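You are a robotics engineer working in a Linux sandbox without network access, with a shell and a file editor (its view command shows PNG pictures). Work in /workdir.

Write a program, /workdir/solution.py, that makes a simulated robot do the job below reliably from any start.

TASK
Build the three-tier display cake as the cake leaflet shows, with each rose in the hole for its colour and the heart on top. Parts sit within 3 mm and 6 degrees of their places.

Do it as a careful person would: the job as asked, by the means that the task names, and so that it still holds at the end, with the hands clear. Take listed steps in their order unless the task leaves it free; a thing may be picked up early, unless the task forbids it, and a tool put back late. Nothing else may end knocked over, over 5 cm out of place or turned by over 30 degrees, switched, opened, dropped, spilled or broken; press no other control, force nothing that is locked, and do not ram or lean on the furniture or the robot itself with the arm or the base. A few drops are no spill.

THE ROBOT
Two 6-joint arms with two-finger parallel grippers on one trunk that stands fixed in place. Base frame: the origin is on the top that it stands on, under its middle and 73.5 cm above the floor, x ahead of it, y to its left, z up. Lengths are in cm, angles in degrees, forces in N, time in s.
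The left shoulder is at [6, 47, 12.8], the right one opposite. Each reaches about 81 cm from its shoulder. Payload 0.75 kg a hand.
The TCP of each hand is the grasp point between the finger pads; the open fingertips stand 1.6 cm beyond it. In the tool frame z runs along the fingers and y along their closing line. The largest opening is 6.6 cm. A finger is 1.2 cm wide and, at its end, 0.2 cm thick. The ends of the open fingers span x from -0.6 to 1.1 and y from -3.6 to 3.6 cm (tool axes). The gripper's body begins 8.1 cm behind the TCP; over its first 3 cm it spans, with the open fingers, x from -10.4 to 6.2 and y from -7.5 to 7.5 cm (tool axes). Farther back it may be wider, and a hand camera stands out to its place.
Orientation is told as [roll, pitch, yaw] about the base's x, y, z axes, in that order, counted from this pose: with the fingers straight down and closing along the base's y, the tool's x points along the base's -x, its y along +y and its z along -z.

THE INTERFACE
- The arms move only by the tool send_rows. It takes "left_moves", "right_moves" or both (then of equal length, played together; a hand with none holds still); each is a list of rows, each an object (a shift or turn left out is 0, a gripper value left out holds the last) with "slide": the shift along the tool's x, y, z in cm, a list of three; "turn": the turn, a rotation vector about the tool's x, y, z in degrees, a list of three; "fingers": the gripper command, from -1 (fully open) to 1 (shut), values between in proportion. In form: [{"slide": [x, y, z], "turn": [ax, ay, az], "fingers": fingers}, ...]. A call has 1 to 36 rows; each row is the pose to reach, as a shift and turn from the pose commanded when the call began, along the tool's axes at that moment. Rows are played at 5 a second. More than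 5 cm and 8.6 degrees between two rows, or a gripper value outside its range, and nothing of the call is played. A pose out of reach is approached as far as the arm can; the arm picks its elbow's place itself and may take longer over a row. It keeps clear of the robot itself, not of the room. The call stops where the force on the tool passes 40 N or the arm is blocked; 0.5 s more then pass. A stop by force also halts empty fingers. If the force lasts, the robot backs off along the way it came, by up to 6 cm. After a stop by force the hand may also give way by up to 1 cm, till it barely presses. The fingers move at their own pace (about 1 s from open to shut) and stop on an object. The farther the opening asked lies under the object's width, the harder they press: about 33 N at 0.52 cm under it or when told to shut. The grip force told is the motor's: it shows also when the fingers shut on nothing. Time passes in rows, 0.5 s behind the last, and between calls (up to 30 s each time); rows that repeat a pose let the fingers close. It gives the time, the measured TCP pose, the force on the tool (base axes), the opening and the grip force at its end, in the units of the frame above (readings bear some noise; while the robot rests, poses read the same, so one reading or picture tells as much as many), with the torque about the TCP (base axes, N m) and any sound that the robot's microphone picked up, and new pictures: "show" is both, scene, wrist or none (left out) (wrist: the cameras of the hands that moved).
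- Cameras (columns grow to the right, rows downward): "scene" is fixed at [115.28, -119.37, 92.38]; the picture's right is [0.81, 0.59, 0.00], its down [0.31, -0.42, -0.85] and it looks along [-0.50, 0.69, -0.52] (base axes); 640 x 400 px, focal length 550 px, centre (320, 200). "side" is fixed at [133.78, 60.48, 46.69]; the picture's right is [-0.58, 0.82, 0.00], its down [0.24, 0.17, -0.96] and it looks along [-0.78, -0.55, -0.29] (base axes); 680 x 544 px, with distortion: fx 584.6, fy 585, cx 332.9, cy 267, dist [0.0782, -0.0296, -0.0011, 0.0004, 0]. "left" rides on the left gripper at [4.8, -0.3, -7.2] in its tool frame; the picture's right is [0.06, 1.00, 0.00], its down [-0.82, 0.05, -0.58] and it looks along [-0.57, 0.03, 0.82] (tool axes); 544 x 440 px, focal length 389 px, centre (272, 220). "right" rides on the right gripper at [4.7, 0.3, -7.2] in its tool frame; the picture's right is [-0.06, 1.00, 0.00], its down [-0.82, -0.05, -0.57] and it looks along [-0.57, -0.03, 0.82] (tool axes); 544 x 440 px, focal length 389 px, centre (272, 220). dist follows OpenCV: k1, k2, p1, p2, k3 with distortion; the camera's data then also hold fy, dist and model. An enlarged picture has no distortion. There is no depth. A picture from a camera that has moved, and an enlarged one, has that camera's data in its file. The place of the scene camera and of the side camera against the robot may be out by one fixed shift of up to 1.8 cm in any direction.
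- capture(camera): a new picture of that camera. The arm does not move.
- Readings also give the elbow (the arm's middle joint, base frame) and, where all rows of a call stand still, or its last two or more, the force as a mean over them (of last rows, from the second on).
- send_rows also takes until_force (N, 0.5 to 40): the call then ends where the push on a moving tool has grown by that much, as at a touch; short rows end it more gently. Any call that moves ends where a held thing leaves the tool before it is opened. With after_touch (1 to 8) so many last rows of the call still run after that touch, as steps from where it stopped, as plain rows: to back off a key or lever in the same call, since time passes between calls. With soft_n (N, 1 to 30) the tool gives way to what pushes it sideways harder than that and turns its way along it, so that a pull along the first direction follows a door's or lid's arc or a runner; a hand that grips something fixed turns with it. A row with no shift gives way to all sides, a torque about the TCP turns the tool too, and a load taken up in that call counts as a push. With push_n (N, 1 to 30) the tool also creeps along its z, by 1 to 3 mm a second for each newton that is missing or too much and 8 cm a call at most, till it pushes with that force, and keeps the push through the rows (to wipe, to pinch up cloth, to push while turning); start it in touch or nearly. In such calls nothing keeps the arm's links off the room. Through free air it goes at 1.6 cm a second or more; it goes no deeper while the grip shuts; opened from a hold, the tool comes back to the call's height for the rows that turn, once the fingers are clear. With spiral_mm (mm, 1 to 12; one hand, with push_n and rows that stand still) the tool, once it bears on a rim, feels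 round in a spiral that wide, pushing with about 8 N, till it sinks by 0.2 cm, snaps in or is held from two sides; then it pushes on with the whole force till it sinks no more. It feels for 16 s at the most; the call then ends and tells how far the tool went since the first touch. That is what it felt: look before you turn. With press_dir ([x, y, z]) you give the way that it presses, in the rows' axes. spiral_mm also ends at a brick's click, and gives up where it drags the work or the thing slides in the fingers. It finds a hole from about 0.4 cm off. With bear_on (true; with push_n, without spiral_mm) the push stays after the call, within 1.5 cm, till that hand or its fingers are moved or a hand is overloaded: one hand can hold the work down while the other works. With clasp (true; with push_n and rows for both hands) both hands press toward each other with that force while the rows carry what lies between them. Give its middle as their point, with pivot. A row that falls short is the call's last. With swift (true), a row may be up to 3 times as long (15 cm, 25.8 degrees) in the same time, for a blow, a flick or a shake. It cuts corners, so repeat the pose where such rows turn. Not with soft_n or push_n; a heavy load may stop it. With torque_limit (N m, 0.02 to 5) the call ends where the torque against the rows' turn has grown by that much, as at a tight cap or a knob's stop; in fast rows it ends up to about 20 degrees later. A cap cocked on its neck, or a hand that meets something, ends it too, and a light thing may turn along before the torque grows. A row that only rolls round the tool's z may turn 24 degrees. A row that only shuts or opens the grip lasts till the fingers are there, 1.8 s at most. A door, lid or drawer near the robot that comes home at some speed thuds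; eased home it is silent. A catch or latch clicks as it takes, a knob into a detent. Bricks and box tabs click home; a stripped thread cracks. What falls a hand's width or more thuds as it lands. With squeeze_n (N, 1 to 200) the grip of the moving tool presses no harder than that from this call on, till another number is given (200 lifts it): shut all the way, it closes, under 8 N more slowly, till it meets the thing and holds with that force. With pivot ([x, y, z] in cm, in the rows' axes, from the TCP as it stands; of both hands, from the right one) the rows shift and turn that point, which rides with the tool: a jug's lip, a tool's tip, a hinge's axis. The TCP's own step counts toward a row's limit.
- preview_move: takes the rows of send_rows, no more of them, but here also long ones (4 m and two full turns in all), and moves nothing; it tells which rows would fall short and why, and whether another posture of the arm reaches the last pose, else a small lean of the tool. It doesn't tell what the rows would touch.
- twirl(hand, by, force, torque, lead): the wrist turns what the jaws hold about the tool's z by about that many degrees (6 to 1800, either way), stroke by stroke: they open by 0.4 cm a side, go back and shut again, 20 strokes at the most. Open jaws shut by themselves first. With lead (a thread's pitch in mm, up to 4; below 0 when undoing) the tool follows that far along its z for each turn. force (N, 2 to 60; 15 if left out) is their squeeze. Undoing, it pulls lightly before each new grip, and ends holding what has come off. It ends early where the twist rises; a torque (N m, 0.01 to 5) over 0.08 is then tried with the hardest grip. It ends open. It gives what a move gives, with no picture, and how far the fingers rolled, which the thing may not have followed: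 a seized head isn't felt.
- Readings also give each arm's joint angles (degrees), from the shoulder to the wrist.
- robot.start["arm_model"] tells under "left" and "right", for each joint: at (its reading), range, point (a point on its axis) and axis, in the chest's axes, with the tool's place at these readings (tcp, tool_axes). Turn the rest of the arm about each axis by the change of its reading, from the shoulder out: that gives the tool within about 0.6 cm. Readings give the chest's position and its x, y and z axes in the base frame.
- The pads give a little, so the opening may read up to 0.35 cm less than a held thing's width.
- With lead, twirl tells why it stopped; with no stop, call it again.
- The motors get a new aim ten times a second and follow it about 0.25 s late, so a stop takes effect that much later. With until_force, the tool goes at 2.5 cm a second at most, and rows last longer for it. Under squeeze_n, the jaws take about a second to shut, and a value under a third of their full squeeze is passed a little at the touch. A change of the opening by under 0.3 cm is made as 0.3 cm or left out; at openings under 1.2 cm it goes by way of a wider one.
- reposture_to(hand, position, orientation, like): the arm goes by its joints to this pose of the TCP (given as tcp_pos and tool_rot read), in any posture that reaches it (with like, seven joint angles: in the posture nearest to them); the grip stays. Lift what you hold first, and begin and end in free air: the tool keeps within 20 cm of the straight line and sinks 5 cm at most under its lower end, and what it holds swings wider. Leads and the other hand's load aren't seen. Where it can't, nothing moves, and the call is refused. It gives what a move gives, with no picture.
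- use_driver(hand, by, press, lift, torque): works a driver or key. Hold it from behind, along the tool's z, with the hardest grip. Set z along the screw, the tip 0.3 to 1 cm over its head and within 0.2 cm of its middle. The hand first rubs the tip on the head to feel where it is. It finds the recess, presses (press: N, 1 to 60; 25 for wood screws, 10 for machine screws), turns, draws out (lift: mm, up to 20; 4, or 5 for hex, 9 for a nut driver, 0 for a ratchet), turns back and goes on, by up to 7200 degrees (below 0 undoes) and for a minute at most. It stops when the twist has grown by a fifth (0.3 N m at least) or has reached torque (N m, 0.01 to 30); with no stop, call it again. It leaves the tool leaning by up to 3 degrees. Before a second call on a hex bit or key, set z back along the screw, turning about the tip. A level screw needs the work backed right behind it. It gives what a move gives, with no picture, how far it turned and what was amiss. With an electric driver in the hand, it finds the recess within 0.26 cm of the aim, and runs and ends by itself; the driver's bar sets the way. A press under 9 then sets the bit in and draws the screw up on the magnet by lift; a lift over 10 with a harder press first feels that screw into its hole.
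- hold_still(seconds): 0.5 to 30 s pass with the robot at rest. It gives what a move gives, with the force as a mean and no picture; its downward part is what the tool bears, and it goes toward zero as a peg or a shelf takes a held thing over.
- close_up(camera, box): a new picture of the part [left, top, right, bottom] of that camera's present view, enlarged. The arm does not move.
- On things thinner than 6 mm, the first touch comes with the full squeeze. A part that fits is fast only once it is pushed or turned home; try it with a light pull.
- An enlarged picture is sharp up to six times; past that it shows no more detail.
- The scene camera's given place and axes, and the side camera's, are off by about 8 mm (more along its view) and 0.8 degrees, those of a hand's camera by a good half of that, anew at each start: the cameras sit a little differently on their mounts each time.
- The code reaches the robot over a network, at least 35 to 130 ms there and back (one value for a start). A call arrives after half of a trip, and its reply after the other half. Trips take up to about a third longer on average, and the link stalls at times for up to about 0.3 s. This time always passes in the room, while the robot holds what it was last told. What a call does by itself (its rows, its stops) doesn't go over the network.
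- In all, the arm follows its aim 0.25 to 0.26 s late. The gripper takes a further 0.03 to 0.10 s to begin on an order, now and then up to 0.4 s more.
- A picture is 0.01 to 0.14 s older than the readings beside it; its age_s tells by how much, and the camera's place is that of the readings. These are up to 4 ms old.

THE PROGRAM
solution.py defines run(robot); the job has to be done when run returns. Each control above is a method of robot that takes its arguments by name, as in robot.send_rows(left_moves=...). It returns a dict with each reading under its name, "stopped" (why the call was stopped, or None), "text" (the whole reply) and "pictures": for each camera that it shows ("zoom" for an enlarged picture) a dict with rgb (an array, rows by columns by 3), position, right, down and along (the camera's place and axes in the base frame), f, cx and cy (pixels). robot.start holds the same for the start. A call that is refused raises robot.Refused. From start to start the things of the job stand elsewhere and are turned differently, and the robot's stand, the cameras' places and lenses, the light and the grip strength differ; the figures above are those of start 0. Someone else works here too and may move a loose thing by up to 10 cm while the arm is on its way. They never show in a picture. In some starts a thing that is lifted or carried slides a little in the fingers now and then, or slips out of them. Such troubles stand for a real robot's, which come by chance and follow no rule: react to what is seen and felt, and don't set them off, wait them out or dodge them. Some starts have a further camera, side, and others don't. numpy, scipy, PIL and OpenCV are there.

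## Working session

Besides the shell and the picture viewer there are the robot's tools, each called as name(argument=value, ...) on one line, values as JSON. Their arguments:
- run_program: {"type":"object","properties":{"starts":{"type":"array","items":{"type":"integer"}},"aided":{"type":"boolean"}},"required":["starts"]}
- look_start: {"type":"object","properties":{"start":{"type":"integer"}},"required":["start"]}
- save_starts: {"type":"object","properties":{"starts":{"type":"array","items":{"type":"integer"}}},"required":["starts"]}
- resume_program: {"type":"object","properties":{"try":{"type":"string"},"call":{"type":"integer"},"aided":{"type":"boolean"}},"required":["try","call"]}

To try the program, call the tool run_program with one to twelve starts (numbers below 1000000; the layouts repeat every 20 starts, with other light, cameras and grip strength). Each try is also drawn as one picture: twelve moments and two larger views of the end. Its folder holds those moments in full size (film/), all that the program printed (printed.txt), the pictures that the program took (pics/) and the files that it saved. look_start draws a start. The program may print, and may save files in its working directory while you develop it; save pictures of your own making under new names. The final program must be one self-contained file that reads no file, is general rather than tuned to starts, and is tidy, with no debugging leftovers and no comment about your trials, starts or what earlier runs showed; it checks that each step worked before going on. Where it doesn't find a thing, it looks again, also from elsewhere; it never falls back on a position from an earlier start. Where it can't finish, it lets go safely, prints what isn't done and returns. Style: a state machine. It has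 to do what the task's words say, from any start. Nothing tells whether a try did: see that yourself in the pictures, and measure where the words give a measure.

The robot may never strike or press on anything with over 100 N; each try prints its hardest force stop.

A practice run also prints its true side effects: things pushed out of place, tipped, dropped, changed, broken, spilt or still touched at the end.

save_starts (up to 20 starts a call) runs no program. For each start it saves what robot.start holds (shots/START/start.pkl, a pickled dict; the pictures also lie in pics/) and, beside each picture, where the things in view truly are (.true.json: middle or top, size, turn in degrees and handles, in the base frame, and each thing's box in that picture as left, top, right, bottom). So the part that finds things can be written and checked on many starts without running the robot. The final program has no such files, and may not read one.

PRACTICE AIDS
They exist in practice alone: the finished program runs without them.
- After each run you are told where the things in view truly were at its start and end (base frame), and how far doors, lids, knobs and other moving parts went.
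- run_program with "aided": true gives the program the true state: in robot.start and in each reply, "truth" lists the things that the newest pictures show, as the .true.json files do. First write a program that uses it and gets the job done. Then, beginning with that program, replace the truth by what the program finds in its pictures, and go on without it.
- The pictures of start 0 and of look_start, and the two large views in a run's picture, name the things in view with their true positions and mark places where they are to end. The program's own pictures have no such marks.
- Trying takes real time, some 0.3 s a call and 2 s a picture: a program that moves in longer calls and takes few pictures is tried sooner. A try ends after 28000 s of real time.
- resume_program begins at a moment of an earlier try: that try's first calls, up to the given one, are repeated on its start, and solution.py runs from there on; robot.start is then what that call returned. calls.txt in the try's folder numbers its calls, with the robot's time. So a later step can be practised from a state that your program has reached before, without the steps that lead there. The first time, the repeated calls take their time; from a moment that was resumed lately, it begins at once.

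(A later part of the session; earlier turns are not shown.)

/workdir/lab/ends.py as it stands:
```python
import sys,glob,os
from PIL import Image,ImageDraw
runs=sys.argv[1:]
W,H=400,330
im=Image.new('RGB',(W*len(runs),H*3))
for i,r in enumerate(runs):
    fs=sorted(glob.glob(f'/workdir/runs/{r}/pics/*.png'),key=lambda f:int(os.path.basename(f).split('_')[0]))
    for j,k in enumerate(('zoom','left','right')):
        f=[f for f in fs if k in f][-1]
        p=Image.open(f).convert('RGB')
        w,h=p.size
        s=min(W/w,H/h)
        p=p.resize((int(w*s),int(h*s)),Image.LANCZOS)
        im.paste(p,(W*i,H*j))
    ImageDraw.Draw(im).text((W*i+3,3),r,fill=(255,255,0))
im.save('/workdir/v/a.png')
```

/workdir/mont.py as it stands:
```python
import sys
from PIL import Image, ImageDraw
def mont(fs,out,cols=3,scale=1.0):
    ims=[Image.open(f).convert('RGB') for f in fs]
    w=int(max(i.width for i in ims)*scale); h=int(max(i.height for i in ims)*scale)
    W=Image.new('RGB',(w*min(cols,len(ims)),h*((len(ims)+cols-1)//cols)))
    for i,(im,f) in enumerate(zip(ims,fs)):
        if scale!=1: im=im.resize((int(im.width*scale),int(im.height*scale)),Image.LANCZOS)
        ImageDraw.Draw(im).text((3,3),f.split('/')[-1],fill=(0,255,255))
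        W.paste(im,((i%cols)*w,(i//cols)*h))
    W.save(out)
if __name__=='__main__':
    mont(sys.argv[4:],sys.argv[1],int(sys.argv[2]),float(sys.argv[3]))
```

View /workdir/v/a.png

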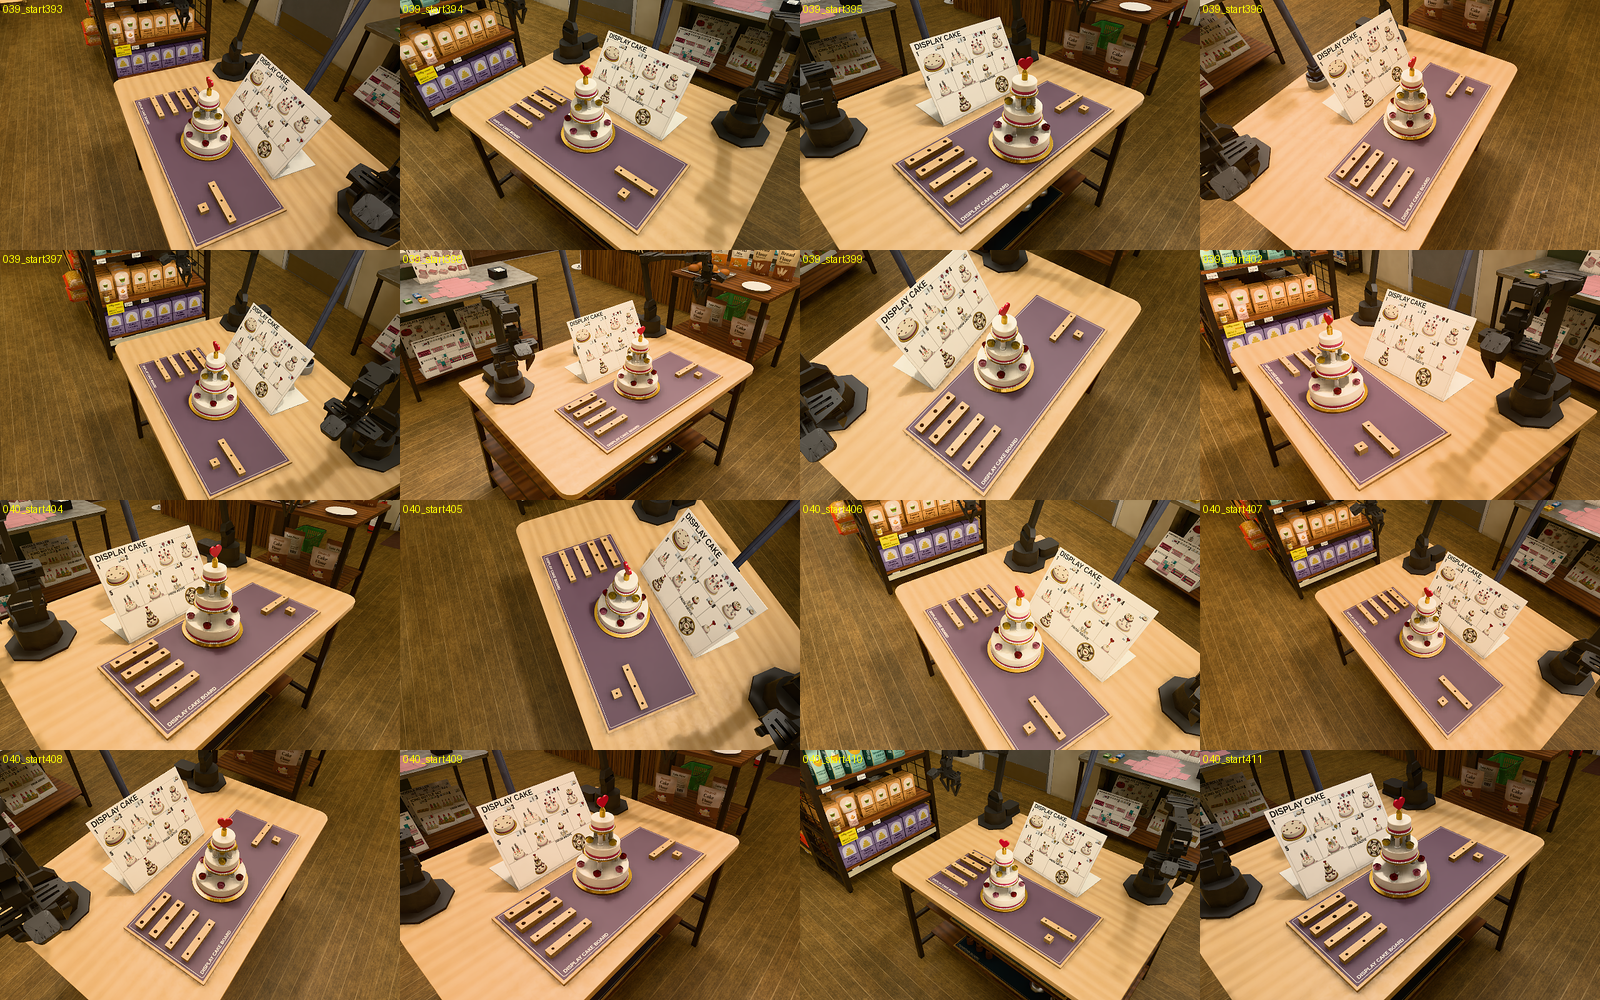

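run_program(starts=[412,420,421,423,440,441,443,422])

```text
start 412: the program ran to its end; ended at 1174 s after 815 calls; force stops 0; side effects: none; picture: runs/041_start412/film.png
truly, at the start (base frame, cm): bottom tier middle [42.5, 2.5, 4.1], turned 90.0 degrees; pillar middle [31.2, -31.1, 4.5], turned -29.0 degrees; pillar middle [47.6, -35.0, 4.5], turned -69.0 degrees; pillar middle [61.4, -25.8, 4.5], turned -1.0 degrees; pillar middle [63.6, -18.8, 4.5], turned 15.0 degrees; pillar middle [41.3, -34.0, 4.5], turned 22.0 degrees; red rose middle [62.0, -14.2, 3.0], turned -89.0 degrees; red rose middle [61.2, -33.4, 3.0], turned 165.0 degrees; middle tier middle [41.5, 23.6, 4.9], turned 92.0 degrees; red rose middle [59.7, 11.3, 3.0], turned -120.0 degrees; pink rose middle [32.6, -18.2, 3.0], turned 13.0 degrees; pink rose middle [51.5, -22.5, 2.9], turned -161.0 degrees; pillar middle [41.5, -12.8, 4.5], turned -84.0 degrees; pink rose middle [56.1, 35.4, 3.0], turned 82.0 degrees; yellow rose middle [52.2, -14.2, 3.0], turned 41.0 degrees; yellow rose middle [57.2, -9.4, 3.0], turned 176.0 degrees
truly, at the end (base frame, cm): bottom tier middle [42.5, 2.5, 4.1], turned 90.0 degrees; pillar middle [44.0, 5.0, 17.6], turned 121.0 degrees; pillar middle [44.8, 6.5, 8.5], turned -58.0 degrees; pillar middle [39.6, 2.6, 17.6], turned 69.0 degrees; pillar middle [44.8, -1.5, 8.5], turned 50.0 degrees; pillar middle [43.9, 0.0, 17.6], turned 165.0 degrees; red rose middle [34.9, 2.5, 7.2], turned -67.0 degrees; red rose middle [46.3, -4.1, 7.2], turned -144.0 degrees; middle tier middle [42.5, 2.6, 14.7], turned 90.0 degrees; red rose middle [46.3, 9.1, 7.2], turned -149.0 degrees; pink rose middle [38.7, -4.1, 7.2], turned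 -5.0 degrees; pink rose middle [50.1, 2.5, 7.2], turned -96.0 degrees; pillar middle [37.9, 2.5, 8.5], turned -62.0 degrees; pink rose middle [38.6, 9.1, 7.2], turned 74.0 degrees; yellow rose middle [40.2, -1.2, 16.3], turned 71.0 degrees; yellow rose middle [40.3, 6.4, 16.3], turned -179.0 degrees
Not found: nothing
The right arm takes a pink rose to a better spot.
The right arm takes a pillar to the cake.
The pillar sits in its place.
The right arm takes a pillar to the cake.
The pillar sits in its place.
The right arm takes a pillar to the cake.
The pillar sits in its place.
The right arm takes a pink rose to the cake.
The pink rose doesn't go in.
The pink rose sits in its place.
The right arm takes a red rose to the cake.
The red rose sits in its place.
The left arm takes a red rose to the cake.
The red rose sits in its place.
The right arm takes a red rose to the cake.
The red rose sits in its place.
The right arm takes a pink rose to the cake.
The pink rose sits in its place.
The left arm takes a pink rose to the cake.
The pink rose sits in its place.
The left arm takes a middle tier to the cake.
In state carry: the left arm: stopped in row 8 (left hand): the held thing left the tool; the commanded pose is now the measured one
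The middle tier has to be found anew.
Not found: nothing
The left arm takes a middle tier to the cake.
The middle tier sits in its place.
The right arm takes a pillar to the cake.
The pillar sits in its place.
The right arm takes a pillar to the cake.
The pillar sits in its place.
The right arm takes a pillar to the cake.
The pillar sits in its place.
The right arm takes a yellow rose to the cake.
The yellow rose sits in its place.
The right arm takes a yellow rose to the cake.
The yellow rose sits in its place.
The right arm takes a yellow rose to the cake.
The yellow rose sits in its place.
The left arm takes a top tier to the cake.
The top tier sits in its place.
The left arm takes a heart to the cake.
In state insert: the left arm: stopped in row 5 (left hand): the held thing left the tool; the commanded pose is now the measured one
The heart has to be found anew.
Not found: nothing
The right arm takes a heart to the cake.
The heart sits in its place.
The cake is built.

start 420: the program ran to its end; ended at 1238 s after 841 calls; force stops 0; side effects: none; picture: runs/041_start420/film.png
truly, at the start (base frame, cm): bottom tier middle [47.0, -0.9, 4.1], turned 69.0 degrees; pillar middle [46.7, -30.8, 3.6], turned -113.0 degrees; pillar middle [57.9, -20.6, 3.0], turned -26.0 degrees; pillar middle [45.2, -41.9, 1.0], turned 5.0 degrees; pillar middle [46.4, -26.6, 3.3], turned -16.0 degrees; pillar middle [52.2, -23.6, 4.5], turned 88.0 degrees; red rose middle [62.5, -24.6, 3.0], turned -82.0 degrees; red rose middle [50.7, -36.1, 1.8], turned -91.0 degrees; middle tier middle [38.5, 22.5, 4.9], turned 90.0 degrees; red rose middle [56.1, 24.4, 3.0], turned -63.0 degrees; pink rose middle [51.8, -32.1, 2.3], turned -61.0 degrees; pink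 rose middle [30.2, -25.4, 1.8], turned 66.0 degrees; pillar middle [62.8, -16.6, 2.2], turned -129.0 degrees; pink rose middle [64.9, 11.4, 1.8], turned -11.0 degrees; yellow rose middle [46.3, -18.6, 3.0], turned -103.0 degrees; yellow rose middle [57.4, -27.9, 3.0], turned -76.0 degrees
truly, at the end (base frame, cm): bottom tier middle [47.0, -0.9, 4.1], turned 69.0 degrees; pillar middle [47.4, -3.8, 17.6], turned -136.0 degrees; pillar middle [47.7, -5.5, 8.5], turned -79.0 degrees; pillar middle [42.7, 0.8, 8.5], turned 79.0 degrees; pillar middle [44.3, 0.2, 17.6], turned 21.0 degrees; pillar middle [50.6, 1.9, 8.5], turned 61.0 degrees; red rose middle [39.9, 1.8, 7.2], turned -19.0 degrees; red rose middle [48.1, -8.5, 7.2], turned -51.0 degrees; middle tier middle [47.0, -0.9, 14.7], turned -172.0 degrees; red rose middle [52.9, 3.8, 7.2], turned 173.0 degrees; pink rose middle [41.0, -5.7, 7.2], turned 66.0 degrees; pink rose middle [54.1, -3.6, 7.2], turned -95.0 degrees; pillar middle [49.3, 0.9, 17.6], turned -164.0 degrees; pink rose middle [45.8, 6.6, 7.2], turned -26.0 degrees; yellow rose middle [43.6, -3.6, 16.3], turned -115.0 degrees; yellow rose middle [51.1, -2.6, 16.3], turned -89.0 degrees
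Not found: pink rose
Not found: nothing
The left arm takes a red rose to a better spot.
The left arm takes a red rose to a better spot.
The right arm takes a pillar to the cake.
The pillar sits in its place.
The right arm takes a pillar to the cake.
The pillar sits in its place.
The right arm takes a pillar to the cake.
The pillar sits in its place.
The left arm takes a red rose to the cake.
The red rose sits in its place.
The right arm takes a pink rose to the cake.
The pink rose sits in its place.
The left arm takes a pink rose to the cake.
The pink rose sits in its place.
The right arm takes a red rose to the cake.
The red rose doesn't go in.
The red rose sits in its place.
The right arm takes a pink rose to the cake.
The right arm takes a red rose to the cake.
The red rose sits in its place.
The right arm takes a pink rose to the cake.
The pink rose sits in its place.
The left arm takes a middle tier to the cake.
The middle tier sits in its place.
The right arm takes a pillar to the cake.
The pillar sits in its place.
The right arm takes a pillar to the cake.
The pillar sits in its place.
The right arm takes a pillar to the cake.
The pillar sits in its place.
The right arm takes a yellow rose to the cake.
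The yellow rose sits in its place.
The left arm takes a yellow rose to the cake.
The yellow rose doesn't go in.
The yellow rose sits in its place.
The right arm takes a yellow rose to the cake.
The fingers stopped at 0.00 cm, not at about 2.6 cm.
The right arm takes a yellow rose to the cake.
The yellow rose sits in its place.
The left arm takes a top tier to the cake.
The top tier sits in its place.
The left arm takes a heart to the cake.
The heart sits in its place.
The cake is built.

start 421: the program ran to its end; ended at 1040 s after 685 calls; force stops 0; side effects: none; picture: runs/041_start421/film.png
truly, at the start (base frame, cm): bottom tier middle [42.5, -2.5, 4.1], turned 90.0 degrees; pillar middle [52.9, -17.3, 4.5], turned 60.0 degrees; pillar middle [62.7, -16.3, 4.5], turned 26.0 degrees; pillar middle [28.5, -26.5, 1.4], turned 91.0 degrees; pillar middle [30.3, -31.1, 3.3], turned -84.0 degrees; pillar middle [41.2, -20.2, 4.5], turned 64.0 degrees; red rose middle [62.4, -50.3, 1.1], turned -16.0 degrees; red rose middle [55.9, -10.5, 3.0], turned -107.0 degrees; middle tier middle [38.5, 17.5, 4.9], turned 90.0 degrees; red rose middle [49.3, 11.6, 3.0], turned -99.0 degrees; pink rose middle [63.8, -21.3, 3.0], turned 47.0 degrees; pink rose middle [63.6, -7.0, 3.0], turned 115.0 degrees; pillar middle [60.5, -36.3, 4.5], turned 42.0 degrees; pink rose middle [57.4, 28.8, 3.0], turned -9.0 degrees; yellow rose middle [56.6, 5.1, 3.0], turned 13.0 degrees; yellow rose middle [64.5, -11.5, 1.8], turned -172.0 degrees
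truly, at the end (base frame, cm): bottom tier middle [42.5, -2.5, 4.1], turned 90.0 degrees; pillar middle [37.9, -2.5, 8.5], turned 69.0 degrees; pillar middle [44.9, -6.5, 8.5], turned 62.0 degrees; pillar middle [44.0, 0.0, 17.6], turned -25.0 degrees; pillar middle [44.0, -5.0, 17.6], turned -84.0 degrees; pillar middle [39.7, -2.5, 17.6], turned 4.0 degrees; red rose middle [46.3, -9.1, 7.2], turned -33.0 degrees; red rose middle [34.9, -2.5, 7.2], turned -143.0 degrees; middle tier middle [42.6, -2.5, 14.7], turned -150.0 degrees; red rose middle [46.3, 4.1, 7.2], turned -91.0 degrees; pink rose middle [50.1, -2.5, 7.2], turned -169.0 degrees; pink rose middle [38.7, -9.0, 7.2], turned 144.0 degrees; pillar middle [44.9, 1.5, 8.5], turned 88.0 degrees; pink rose middle [38.7, 4.1, 7.2], turned -71.0 degrees; yellow rose middle [40.4, 1.2, 16.3], turned -5.0 degrees; yellow rose middle [40.4, -6.3, 16.3], turned -161.0 degrees
Not found: pillar, red rose
Not found: nothing
The right arm takes a pillar to the cake.
The pillar sits in its place.
The right arm takes a pillar to the cake.
The pillar sits in its place.
The right arm takes a pillar to the cake.
The pillar sits in its place.
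The right arm takes a pink rose to the cake.
The pink rose sits in its place.
The left arm takes a red rose to the cake.
The red rose sits in its place.
The right arm takes a red rose to the cake.
The red rose sits in its place.
The left arm takes a pink rose to the cake.
The pink rose sits in its place.
The right arm takes a red rose to the cake.
The red rose sits in its place.
The right arm takes a pink rose to the cake.
The pink rose sits in its place.
The left arm takes a middle tier to the cake.
The heart has to be found anew.
The middle tier sits in its place.
Not found: nothing
The right arm takes a pillar to the cake.
The pillar sits in its place.
The right arm takes a pillar to the cake.
The pillar sits in its place.
The right arm takes a pillar to the cake.
The pillar sits in its place.
The left arm takes a yellow rose to the cake.
The yellow rose sits in its place.
The left arm takes a yellow rose to the cake.
The yellow rose sits in its place.
The right arm takes a yellow rose to the cake.
The yellow rose sits in its place.
The left arm takes a top tier to the cake.
The top tier sits in its place.
The left arm takes a heart to the cake.
The heart sits in its place.
The cake is built.

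start 423: the program ran to its end; ended at 1189 s after 862 calls; force stops 0; side effects: none; picture: runs/041_start423/film.png
truly, at the start (base frame, cm): bottom tier middle [57.4, 0.5, 4.1], turned 90.0 degrees; pillar middle [66.8, -17.3, 4.5], turned -137.0 degrees; pillar middle [62.5, -13.8, 4.5], turned -35.0 degrees; pillar middle [39.3, 5.6, 4.5], turned -115.0 degrees; pillar middle [36.6, -31.1, 4.5], turned 62.0 degrees; pillar middle [38.9, -1.8, 4.5], turned -21.0 degrees; red rose middle [47.3, -36.1, 1.8], turned 152.0 degrees; red rose middle [54.9, -15.7, 3.0], turned 86.0 degrees; middle tier middle [43.5, 22.5, 4.9], turned 90.0 degrees; red rose middle [43.7, 8.9, 3.0], turned 134.0 degrees; pink rose middle [64.7, -29.1, 3.0], turned -64.0 degrees; pink rose middle [57.0, -40.2, 1.0], turned 82.0 degrees; pillar middle [31.8, -35.4, 1.0], turned -89.0 degrees; pink rose middle [62.6, 41.5, 1.8], turned -13.0 degrees; yellow rose middle [69.5, -24.9, 1.8], turned 73.0 degrees; yellow rose middle [39.6, -36.1, 1.8], turned 95.0 degrees
truly, at the end (base frame, cm): bottom tier middle [57.4, 0.5, 4.1], turned 90.0 degrees; pillar middle [59.6, -3.5, 8.5], turned -122.0 degrees; pillar middle [52.8, 0.5, 8.5], turned -32.0 degrees; pillar middle [59.7, 4.5, 8.5], turned -53.0 degrees; pillar middle [54.4, 0.5, 17.6], turned 169.0 degrees; pillar middle [58.8, 3.0, 17.6], turned 3.0 degrees; red rose middle [61.1, -6.1, 7.2], turned 125.0 degrees; red rose middle [49.8, 0.5, 7.2], turned 33.0 degrees; middle tier middle [57.3, 0.5, 14.7], turned 90.0 degrees; red rose middle [61.2, 7.0, 7.2], turned 97.0 degrees; pink rose middle [53.6, -6.1, 7.2], turned -32.0 degrees; pink rose middle [65.1, 0.5, 7.2], turned -5.0 degrees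; pillar middle [58.8, -2.0, 17.6], turned 130.0 degrees; pink rose middle [53.6, 7.1, 7.2], turned -28.0 degrees; yellow rose middle [61.7, 0.5, 16.3], turned 117.0 degrees; yellow rose middle [55.1, -3.2, 16.3], turned 138.0 degrees
Not found: nothing
The right arm takes a pillar to the cake.
The pillar sits in its place.
The left arm takes a pillar to the cake.
The pillar sits in its place.
The right arm takes a pillar to the cake.
The pillar sits in its place.
The left arm takes a red rose to the cake.
The red rose sits in its place.
The right arm takes a red rose to the cake.
The red rose sits in its place.
The right arm takes a red rose to the cake.
The red rose sits in its place.
The right arm takes a pink rose to the cake.
The pink rose sits in its place.
The left arm takes a pink rose to the cake.
The pink rose sits in its place.
The right arm takes a pink rose to the cake.
The right arm takes a pink rose to the cake.
The pink rose sits in its place.
The left arm takes a middle tier to the cake.
The middle tier sits in its place.
The right arm takes a pillar to the cake.
The pillar sits in its place.
The left arm takes a pillar to the cake.
The pillar sits in its place.
The right arm takes a pillar to the cake.
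The pillar sits in its place.
The right arm takes a yellow rose to the cake.
The yellow rose sits in its place.
The left arm takes a yellow rose to the cake.
The yellow rose sits in its place.
The right arm takes a yellow rose to the cake.
The right arm takes a yellow rose to the cake.
The right arm takes a yellow rose to the cake.
The yellow rose sits in its place.
The left arm takes a top tier to the cake.
The top tier sits in its place.
The left arm takes a heart to the cake.
The heart sits in its place.
The cake is built.

start 440: the program ran to its end; ended at 1166 s after 831 calls; force stops 0; side effects: none; picture: runs/041_start440/film.png
truly, at the start (base frame, cm): bottom tier middle [47.0, -0.9, 4.1], turned 69.0 degrees; pillar middle [46.7, -30.8, 3.6], turned -113.0 degrees; pillar middle [57.9, -20.6, 3.0], turned -26.0 degrees; pillar middle [45.2, -41.9, 1.0], turned 5.0 degrees; pillar middle [46.4, -26.6, 3.3], turned -16.0 degrees; pillar middle [52.2, -23.6, 4.5], turned 88.0 degrees; red rose middle [62.5, -24.6, 3.0], turned -82.0 degrees; red rose middle [50.7, -36.1, 1.8], turned -91.0 degrees; middle tier middle [38.5, 22.5, 4.9], turned 90.0 degrees; red rose middle [56.1, 24.4, 3.0], turned -63.0 degrees; pink rose middle [51.8, -32.1, 2.3], turned -61.0 degrees; pink rose middle [30.2, -25.4, 1.8], turned 66.0 degrees; pillar middle [62.8, -16.6, 2.2], turned -129.0 degrees; pink rose middle [64.9, 11.4, 1.8], turned -11.0 degrees; yellow rose middle [46.3, -18.6, 3.0], turned -103.0 degrees; yellow rose middle [57.4, -27.9, 3.0], turned -76.0 degrees
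truly, at the end (base frame, cm): bottom tier middle [47.0, -0.9, 4.1], turned 69.0 degrees; pillar middle [47.5, -3.9, 17.6], turned -135.0 degrees; pillar middle [47.7, -5.5, 8.5], turned -77.0 degrees; pillar middle [50.6, 1.9, 8.5], turned 71.0 degrees; pillar middle [49.4, 0.8, 17.6], turned 62.0 degrees; pillar middle [42.8, 0.7, 8.5], turned 175.0 degrees; red rose middle [39.9, 1.8, 7.2], turned -14.0 degrees; red rose middle [48.2, -8.4, 7.2], turned -59.0 degrees; middle tier middle [47.1, -1.0, 14.7], turned -171.0 degrees; red rose middle [52.9, 3.8, 7.2], turned -141.0 degrees; pink rose middle [54.1, -3.6, 7.2], turned 76.0 degrees; pink rose middle [41.1, -5.6, 7.2], turned 61.0 degrees; pillar middle [44.4, 0.1, 17.6], turned -136.0 degrees; pink rose middle [45.9, 6.6, 7.2], turned -16.0 degrees; yellow rose middle [43.6, -3.7, 16.3], turned -76.0 degrees; yellow rose middle [51.1, -2.5, 16.3], turned -50.0 degrees
Not found: nothing
The left arm takes a red rose to a better spot.
The right arm takes a pillar to the cake.
The pillar sits in its place.
The right arm takes a pillar to the cake.
The pillar sits in its place.
The right arm takes a pillar to the cake.
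The pillar sits in its place.
The right arm takes a pink rose to the cake.
The pink rose sits in its place.
The left arm takes a red rose to the cake.
The red rose sits in its place.
The right arm takes a red rose to the cake.
The red rose doesn't go in.
The red rose sits in its place.
The left arm takes a pink rose to the cake.
The pink rose sits in its place.
The right arm takes a red rose to the cake.
The red rose sits in its place.
The right arm takes a pink rose to the cake.
The right arm takes a pink rose to the cake.
The pink rose sits in its place.
The left arm takes a middle tier to the cake.
In state lift: the left arm: stopped in row 7 (left hand): the held thing left the tool; the commanded pose is now the measured one
The middle tier has to be found anew.
Not found: nothing
The left arm takes a middle tier to the cake.
The middle tier sits in its place.
The right arm takes a pillar to the cake.
The pillar sits in its place.
The right arm takes a pillar to the cake.
The pillar sits in its place.
The right arm takes a pillar to the cake.
The pillar sits in its place.
The right arm takes a yellow rose to the cake.
The yellow rose sits in its place.
The left arm takes a yellow rose to the cake.
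The yellow rose sits in its place.
The right arm takes a yellow rose to the cake.
The yellow rose sits in its place.
The left arm takes a top tier to the cake.
The top tier sits in its place.
The left arm takes a heart to the cake.
The heart sits in its place.
The cake is built.

start 441: the program ran to its end; ended at 1198 s after 772 calls; force stops 0; side effects: none; picture: runs/041_start441/film.png
truly, at the start (base frame, cm): bottom tier middle [42.5, -2.5, 4.1], turned 90.0 degrees; pillar middle [52.9, -17.3, 4.5], turned 60.0 degrees; pillar middle [62.7, -16.3, 4.5], turned 25.0 degrees; pillar middle [28.5, -26.5, 1.4], turned 91.0 degrees; pillar middle [30.3, -31.1, 3.3], turned -85.0 degrees; pillar middle [41.2, -20.2, 4.5], turned 64.0 degrees; red rose middle [62.3, -50.4, 1.1], turned -16.0 degrees; red rose middle [55.9, -10.5, 3.0], turned -107.0 degrees; middle tier middle [38.5, 17.5, 4.9], turned 90.0 degrees; red rose middle [49.3, 11.6, 3.0], turned -99.0 degrees; pink rose middle [63.8, -21.3, 3.0], turned 47.0 degrees; pink rose middle [63.6, -7.0, 3.0], turned 115.0 degrees; pillar middle [60.5, -36.3, 4.5], turned 42.0 degrees; pink rose middle [57.4, 28.8, 3.0], turned -10.0 degrees; yellow rose middle [56.6, 5.1, 3.0], turned 12.0 degrees; yellow rose middle [64.5, -11.5, 1.8], turned -172.0 degrees
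truly, at the end (base frame, cm): bottom tier middle [42.5, -2.5, 4.1], turned 90.0 degrees; pillar middle [38.0, -2.5, 8.5], turned 88.0 degrees; pillar middle [39.7, -2.5, 17.6], turned 36.0 degrees; pillar middle [44.0, 0.0, 17.6], turned -9.0 degrees; pillar middle [44.9, 1.5, 8.5], turned -94.0 degrees; pillar middle [44.8, -6.5, 8.5], turned 73.0 degrees; red rose middle [46.3, -9.0, 7.2], turned -38.0 degrees; red rose middle [34.9, -2.5, 7.2], turned -116.0 degrees; middle tier middle [42.6, -2.5, 14.7], turned -150.0 degrees; red rose middle [46.3, 4.1, 7.2], turned -87.0 degrees; pink rose middle [38.7, -9.0, 7.2], turned 101.0 degrees; pink rose middle [50.1, -2.5, 7.2], turned -142.0 degrees; pillar middle [44.0, -5.0, 17.6], turned 143.0 degrees; pink rose middle [38.7, 4.1, 7.2], turned -27.0 degrees; yellow rose middle [40.4, 1.3, 16.3], turned 2.0 degrees; yellow rose middle [40.4, -6.2, 16.3], turned -158.0 degrees
Not found: pillar, pillar
Not found: pillar
The right arm takes a pillar to the cake.
The pillar sits in its place.
The right arm takes a pillar to the cake.
The pillar sits in its place.
The right arm takes a pillar to the cake.
The pillar sits in its place.
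The right arm takes a pink rose to the cake.
The pink rose sits in its place.
The left arm takes a red rose to the cake.
The red rose sits in its place.
The right arm takes a red rose to the cake.
The red rose sits in its place.
The left arm takes a pink rose to the cake.
The pink rose sits in its place.
The right arm takes a red rose to the cake.
The red rose sits in its place.
The right arm takes a pink rose to the cake.
The pink rose sits in its place.
The left arm takes a middle tier to the cake.
The middle tier sits in its place.
The right arm takes a pillar to the cake.
The pillar sits in its place.
The right arm takes a pillar to the cake.
The pillar sits in its place.
Not found: nothing
The right arm takes a pillar to the cake.
The pillar sits in its place.
The left arm takes a yellow rose to the cake.
The yellow rose sits in its place.
The left arm takes a yellow rose to the cake.
The yellow rose sits in its place.
The right arm takes a yellow rose to the cake.
The yellow rose sits in its place.
The left arm takes a top tier to the cake.
The top tier sits in its place.
The left arm takes a heart to the cake.
The heart sits in its place.
The cake is built.

start 443: the program ran to its end; ended at 1438 s after 926 calls; force stops 0; side effects: none; picture: runs/041_start443/film.png
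truly, at the start (base frame, cm): bottom tier middle [57.4, 0.5, 4.1], turned 90.0 degrees; pillar middle [66.8, -17.3, 4.5], turned -137.0 degrees; pillar middle [62.5, -13.8, 4.5], turned -35.0 degrees; pillar middle [39.3, 5.6, 4.5], turned -115.0 degrees; pillar middle [36.6, -31.1, 4.5], turned 62.0 degrees; pillar middle [38.9, -1.8, 4.5], turned -21.0 degrees; red rose middle [47.3, -36.1, 1.8], turned 152.0 degrees; red rose middle [54.9, -15.7, 3.0], turned 86.0 degrees; middle tier middle [43.5, 22.5, 4.9], turned 90.0 degrees; red rose middle [43.7, 8.9, 3.0], turned 134.0 degrees; pink rose middle [64.7, -29.1, 3.0], turned -64.0 degrees; pink rose middle [57.0, -40.2, 1.0], turned 82.0 degrees; pillar middle [31.8, -35.4, 1.0], turned -89.0 degrees; pink rose middle [62.6, 41.5, 1.8], turned -13.0 degrees; yellow rose middle [69.5, -24.9, 1.8], turned 73.0 degrees; yellow rose middle [39.6, -36.1, 1.8], turned 95.0 degrees
truly, at the end (base frame, cm): bottom tier middle [57.4, 0.5, 4.1], turned 90.0 degrees; pillar middle [59.7, -3.5, 8.5], turned -116.0 degrees; pillar middle [52.8, 0.5, 8.5], turned -35.0 degrees; pillar middle [59.7, 4.5, 8.5], turned -46.0 degrees; pillar middle [54.5, 0.6, 17.6], turned 60.0 degrees; pillar middle [58.9, 3.1, 17.6], turned 4.0 degrees; red rose middle [61.2, -6.2, 7.2], turned 101.0 degrees; red rose middle [49.8, 0.5, 7.2], turned 98.0 degrees; middle tier middle [57.4, 0.6, 14.7], turned 90.0 degrees; red rose middle [61.2, 7.0, 7.2], turned 129.0 degrees; pink rose middle [65.0, 0.4, 7.2], turned -94.0 degrees; pink rose middle [53.5, -6.1, 7.2], turned 54.0 degrees; pillar middle [58.9, -1.9, 17.6], turned 116.0 degrees; pink rose middle [53.7, 7.0, 7.2], turned -32.0 degrees; yellow rose middle [55.2, -3.2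, 16.3], turned 79.0 degrees; yellow rose middle [55.2, 4.3, 16.3], turned 5.0 degrees
Not found: nothing
The right arm takes a pillar to the cake.
The pillar sits in its place.
The left arm takes a pillar to the cake.
The pillar sits in its place.
The right arm takes a pillar to the cake.
The pillar sits in its place.
The left arm takes a heart to a better spot.
The left arm takes a heart to a better spot.
The left arm takes a heart to a better spot.
The right arm takes a red rose to the cake.
The red rose sits in its place.
The left arm takes a red rose to the cake.
The red rose sits in its place.
The right arm takes a red rose to the cake.
The red rose sits in its place.
The right arm takes a pink rose to the cake.
The pink rose sits in its place.
The left arm takes a pink rose to the cake.
The pink rose sits in its place.
The right arm takes a pink rose to the cake.
The right arm takes a pink rose to the cake.
The pink rose sits in its place.
The left arm takes a middle tier to the cake.
The middle tier sits in its place.
The right arm takes a pillar to the cake.
The right arm takes a pillar to the cake.
The pillar sits in its place.
The left arm takes a pillar to the cake.
The pillar sits in its place.
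The right arm takes a pillar to the cake.
The pillar sits in its place.
The right arm takes a yellow rose to the cake.
The yellow rose sits in its place.
The right arm takes a yellow rose to the cake.
The yellow rose sits in its place.
The left arm takes a yellow rose to the cake.
The left arm takes a yellow rose to the cake.
The left arm takes a yellow rose to the cake.
The yellow rose sits in its place.
The left arm takes a top tier to the cake.
The top tier sits in its place.
The left arm takes a heart to the cake.
The heart sits in its place.
The cake is built.

start 422: the program ran to its end; ended at 1776 s after 1070 calls; force stops 0; side effects: none; picture: runs/041_start422/film.png
truly, at the start (base frame, cm): bottom tier middle [53.5, 2.1, 4.1], turned 96.0 degrees; pillar middle [50.9, -27.3, 4.5], turned -156.0 degrees; pillar middle [36.9, -21.6, 4.5], turned 95.0 degrees; pillar middle [60.0, -33.4, 4.5], turned 9.0 degrees; pillar middle [36.5, -27.4, 4.5], turned -94.0 degrees; pillar middle [66.8, -19.0, 4.5], turned 37.0 degrees; red rose middle [69.2, -25.2, 1.7], turned 165.0 degrees; red rose middle [51.2, -22.0, 3.0], turned 118.0 degrees; middle tier middle [43.5, 22.5, 4.9], turned 90.0 degrees; red rose middle [69.5, 27.7, 1.8], turned -133.0 degrees; pink rose middle [68.0, -1.0, 3.0], turned 73.0 degrees; pink rose middle [43.8, -22.9, 2.6], turned -142.0 degrees; pillar middle [39.1, -36.1, 3.3], turned -5.0 degrees; pink rose middle [53.3, 21.0, 3.0], turned 63.0 degrees; yellow rose middle [56.9, -29.8, 2.3], turned 89.0 degrees; yellow rose middle [51.8, -13.3, 3.0], turned -114.0 degrees
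truly, at the end (base frame, cm): bottom tier middle [53.4, 2.2, 4.1], turned 96.0 degrees; pillar middle [48.9, 1.7, 8.5], turned -138.0 degrees; pillar middle [54.6, 4.8, 17.6], turned 104.0 degrees; pillar middle [56.2, -1.5, 8.5], turned 42.0 degrees; pillar middle [50.5, 1.9, 17.6], turned -57.0 degrees; pillar middle [55.3, 6.4, 8.5], turned 86.0 degrees; red rose middle [45.9, 1.4, 7.2], turned 167.0 degrees; red rose middle [57.9, -3.9, 7.2], turned -148.0 degrees; middle tier middle [53.4, 2.2, 14.7], turned -144.0 degrees; red rose middle [56.6, 9.1, 7.2], turned 130.0 degrees; pink rose middle [50.4, -4.7, 7.2], turned 11.0 degrees; pink rose middle [49.1, 8.4, 7.2], turned -59.0 degrees; pillar middle [55.1, -0.2, 17.6], turned 11.0 degrees; pink rose middle [61.0, 3.0, 7.2], turned 148.0 degrees; yellow rose middle [51.7, -1.9, 16.3], turned -165.0 degrees; yellow rose middle [57.8, 2.6, 16.3], turned -158.0 degrees
Not found: nothing
The right arm takes a pink rose to a better spot.
The right arm takes a pink rose to a better spot.
The right arm takes a yellow rose to a better spot.
The right arm takes a yellow rose to a better spot.
The left arm takes a yellow rose to a better spot.
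The left arm takes a yellow rose to a better spot.
The left arm takes a yellow rose to a better spot.
The left arm takes a yellow rose to a better spot.
The left arm takes a yellow rose to a better spot.
The left arm takes a heart to a better spot.
The right arm takes a pillar to the cake.
The pillar sits in its place.
The right arm takes a pillar to the cake.
The pillar sits in its place.
The right arm takes a pillar to the cake.
The pillar sits in its place.
The left arm takes a pink rose to the cake.
The pink rose sits in its place.
The right arm takes a pink rose to the cake.
The pink rose sits in its place.
The right arm takes a red rose to the cake.
The red rose sits in its place.
The left arm takes a red rose to the cake.
The red rose sits in its place.
The right arm takes a red rose to the cake.
The red rose sits in its place.
The right arm takes a pink rose to the cake.
The pink rose sits in its place.
The left arm takes a yellow rose to a better spot.
The left arm takes a yellow rose to a better spot.
The left arm takes a yellow rose to a better spot.
The left arm takes a middle tier to the cake.
The middle tier sits in its place.
The right arm takes a pillar to the cake.
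The pillar sits in its place.
The left arm takes a pillar to the cake.
The pillar sits in its place.
The right arm takes a pillar to the cake.
The pillar sits in its place.
The left arm takes a yellow rose to the cake.
The yellow rose sits in its place.
The right arm takes a yellow rose to the cake.
The yellow rose sits in its place.
The left arm takes a yellow rose to the cake.
The yellow rose sits in its place.
The left arm takes a top tier to the cake.
The top tier sits in its place.
The left arm takes a heart to the cake.
The heart sits in its place.
The cake is built.
```

```bash
cd /workdir && md5sum solution.py final_039.py && python3 lab/ends.py 041_start412 041_start420 041_start421 041_start423 && cp v/a.png v/e5.png && python3 lab/ends.py 041_start440 041_start441 041_start443 041_start422 && cp v/a.png v/e6.png; for k in "left the tool" "doesn't go in" "fingers stopped" "found anew" "does not sit" "has moved" "cake is built"; do echo "$k: $(cat runs/0{39,40,41}_*/printed.txt | grep -c "$k") in $(grep -l "$k" runs/0{39,40,41}_*/printed.txt | wc -l) tries"; done; grep -n "left the tool" runs/0{39,40,41}_*/calls.txt | cut -c1-200; grep -il thud runs/0{39,40,41}_*/calls.txt; cat lab/bycall.py | head -20
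```

```text
b5e64bfd4ddf6678fe37fa24c871af1f  solution.py
b5e64bfd4ddf6678fe37fa24c871af1f  final_039.py
left the tool: 4 in 3 tries
doesn't go in: 9 in 8 tries
fingers stopped: 2 in 2 tries
found anew: 6 in 5 tries
does not sit: 0 in 0 tries
has moved: 0 in 0 tries
cake is built: 24 in 24 tries
"""bycall.py run cols scale call call ... -> v/a.png"""
import sys,glob,os
sys.path.insert(0,'/workdir')
from mont import mont
def table(run):
    calls=[l.split() for l in open(run+'/calls.txt')]
    pic=[int(c[0]) for c in calls if c[3] in('capture','close_up')]
    fs=sorted([f for f in glob.glob(run+'/pics/*.png') if not os.path.basename(f).startswith('000')],key=lambda f:int(os.path.basename(f).split('_')[0]))
    assert len(pic)==len(fs),(len(pic),len(fs))
    return dict(zip(pic,fs))
if __name__=='__main__':
    T=table(sys.argv[1]); ns=[int(x) for x in sys.argv[4:]]
    print({n:os.path.basename(T[n]) for n in ns})
    mont([T[n] for n in ns],'/workdir/v/a.png',int(sys.argv[2]),float(sys.argv[3]))
```

View /workdir/v/e5.png

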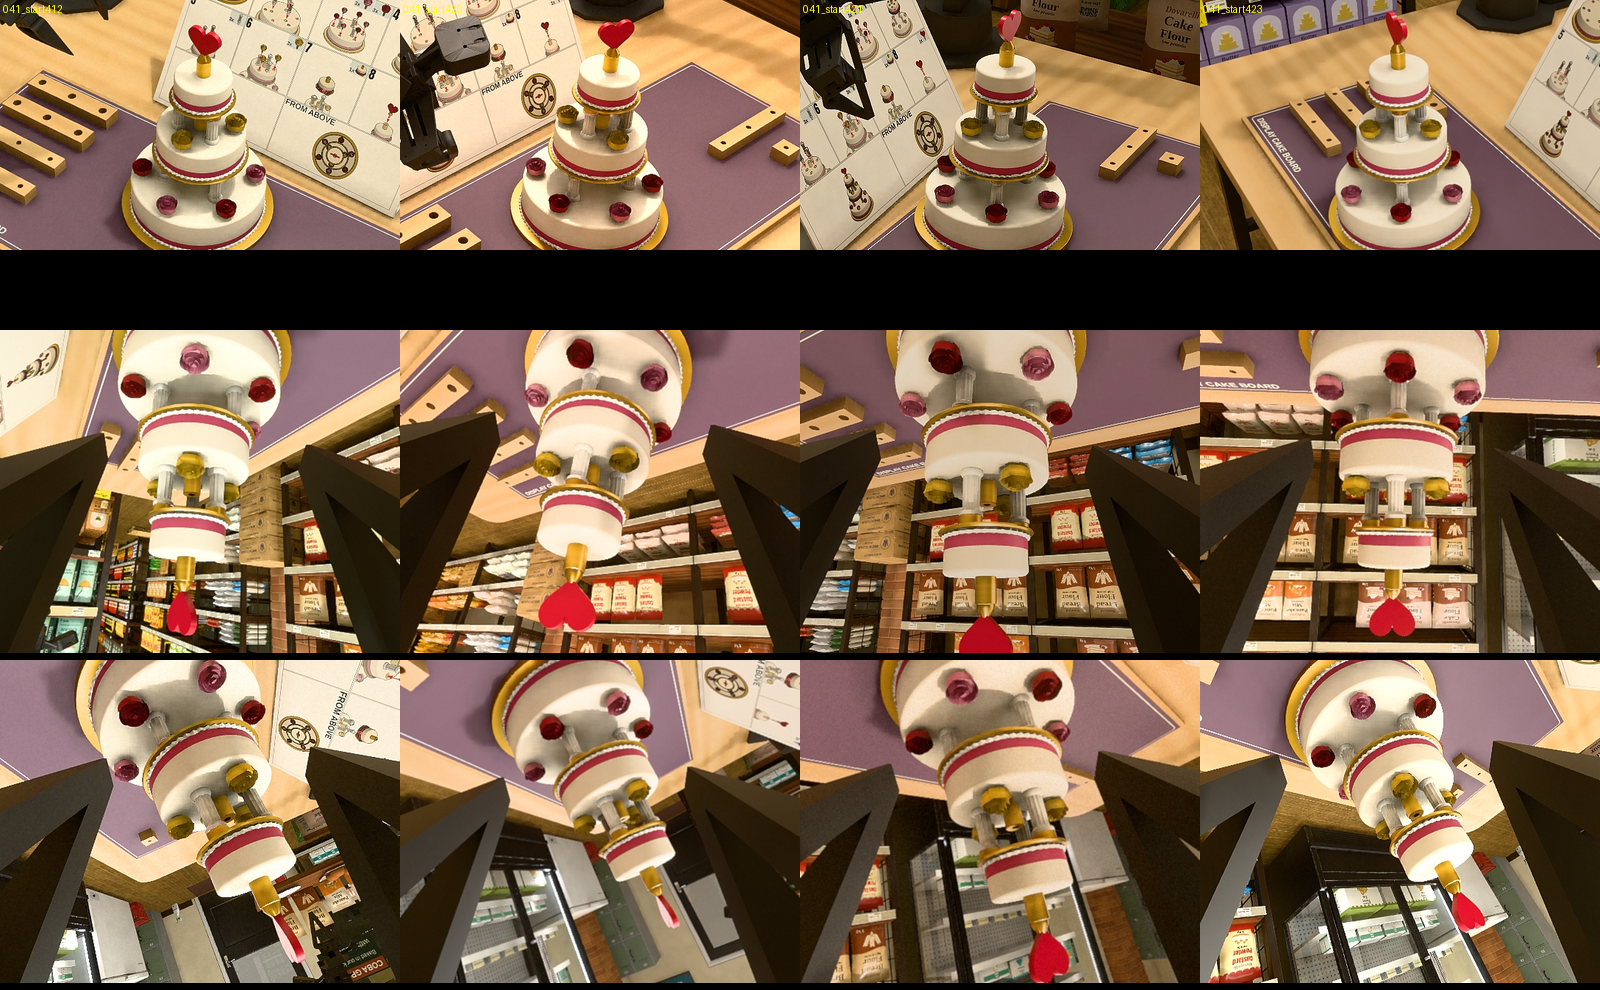

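View /workdir/v/e6.png

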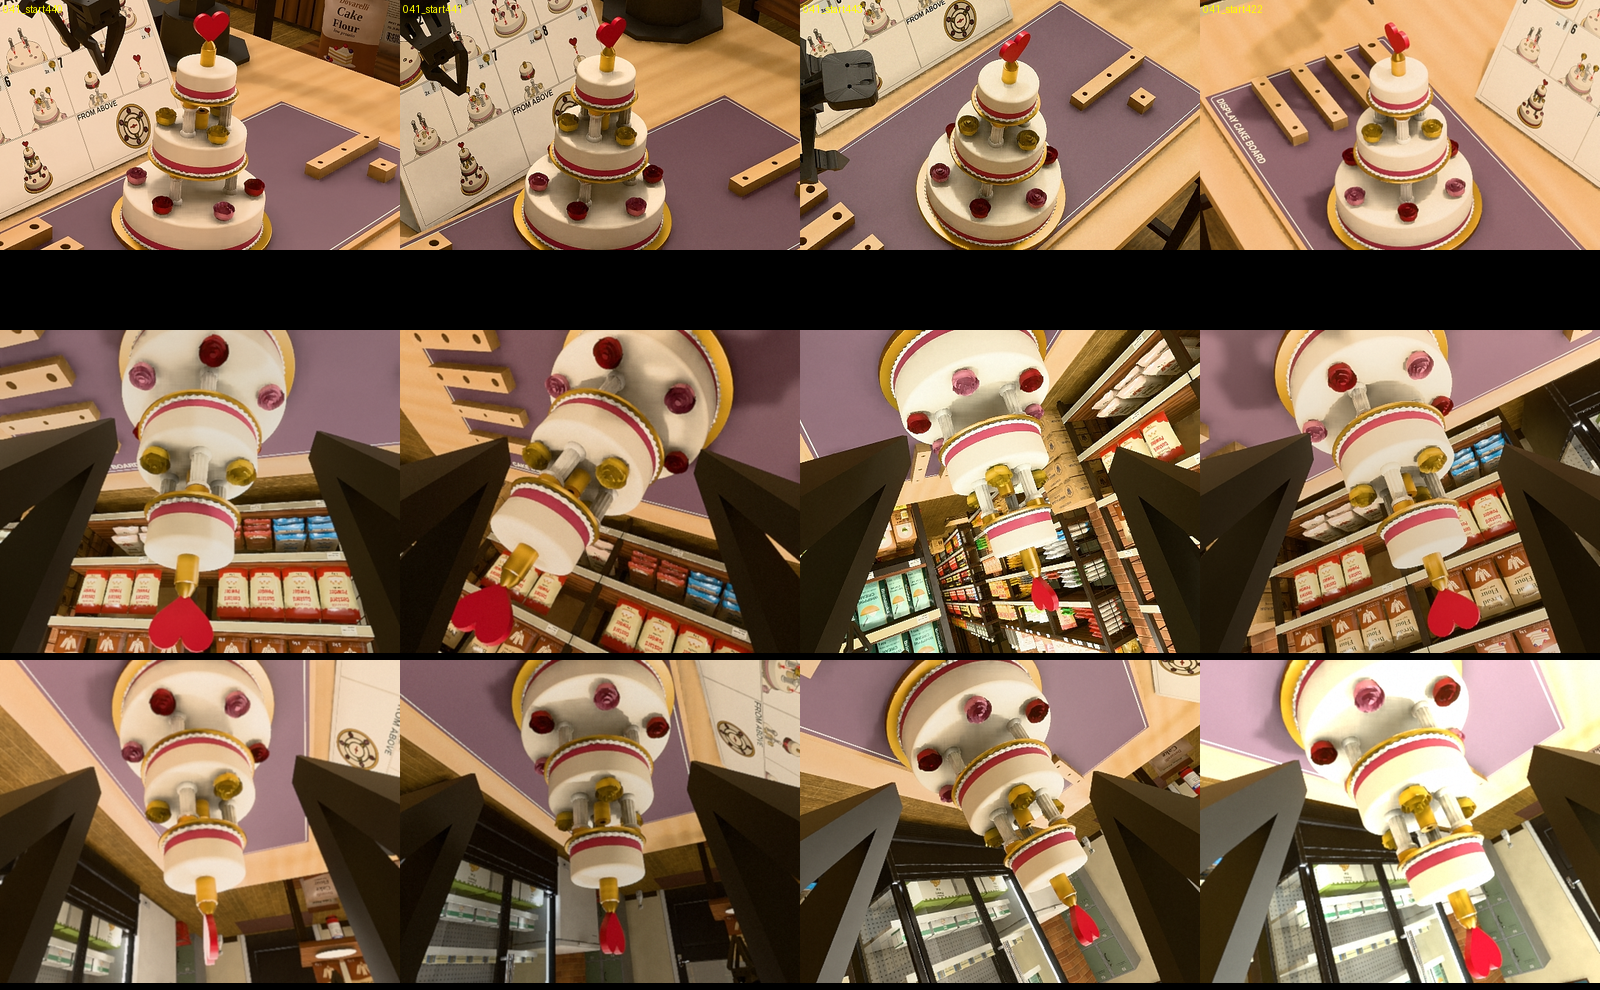

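```bash
cd /workdir && for r in 041_start412 041_start440 039_start396 040_start408 041_start421; do echo == $r; grep -nE "hold_still|reposture" runs/$r/calls.txt | cut -c1-70; done; sed -n 1,3p runs/041_start412/calls.txt | cut -c1-150; sed -n 1,25p lab/strip.py
```

```text
== 041_start412
1:1 1.4 s reposture_to
9:9 12.7 s reposture_to
441:441 637.4 s hold_still
442:442 638.2 s reposture_to
443:443 638.9 s reposture_to
746:746 1071.6 s hold_still
747:747 1072.4 s reposture_to
748:748 1073.2 s reposture_to
== 041_start440
1:1 1.6 s reposture_to
9:9 12.9 s reposture_to
448:448 643.9 s hold_still
449:449 644.6 s reposture_to
450:450 645.4 s reposture_to
== 039_start396
1:1 1.6 s reposture_to
9:9 12.8 s reposture_to
87:87 161.2 s hold_still
88:88 162.0 s reposture_to
89:89 162.7 s reposture_to
== 040_start408
1:1 1.7 s reposture_to
9:9 13.0 s reposture_to
== 041_start421
1:1 1.7 s reposture_to
9:9 13.3 s reposture_to
1 1.4 s reposture_to
2 4.1 s send_rows
3 4.2 s capture
"""strip.py run t0 t1 [kind] [cols] [scale]: all pictures of a kind between two times"""
import sys; sys.path.insert(0,'/workdir/lab')
from bycall import *
from PIL import Image,ImageDraw
run='/workdir/runs/'+sys.argv[1]; T=table(run); tm={int(l.split()[0]):float(l.split()[1]) for l in open(run+'/calls.txt')}
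kind=sys.argv[4] if len(sys.argv)>4 else 'zoom'; cols=int(sys.argv[5]) if len(sys.argv)>5 else 8; W=int(sys.argv[6]) if len(sys.argv)>6 else 200
ns=[n for n in T if float(sys.argv[2])<=tm[n]<=float(sys.argv[3]) and (kind=='all' or kind in T[n])]
H=int(W*(.625 if kind=='zoom' else .81)); im=Image.new('RGB',(W*cols,H*((len(ns)+cols-1)//cols)))
for i,n in enumerate(ns):
    p=Image.open(T[n]).convert('RGB'); p=p.resize((W,int(W*p.size[1]/p.size[0])),Image.LANCZOS); im.paste(p,(W*(i%cols),H*(i//cols))); ImageDraw.Draw(im).text((W*(i%cols)+2,H*(i//cols)+1),'%d %ds'%(n,tm[n]),fill=(0,255,255))
im.save('/workdir/v/a.png'); print(len(ns),im.size)
```

```bash
cd /workdir && python3 lab/strip.py 041_start412 1050 1078 all 6 260 && cp v/a.png v/s1.png; python3 lab/strip.py 041_start412 622 642 all 6 260 && cp v/a.png v/s2.png
```

```text
9 (1560, 420)
9 (1560, 420)
```

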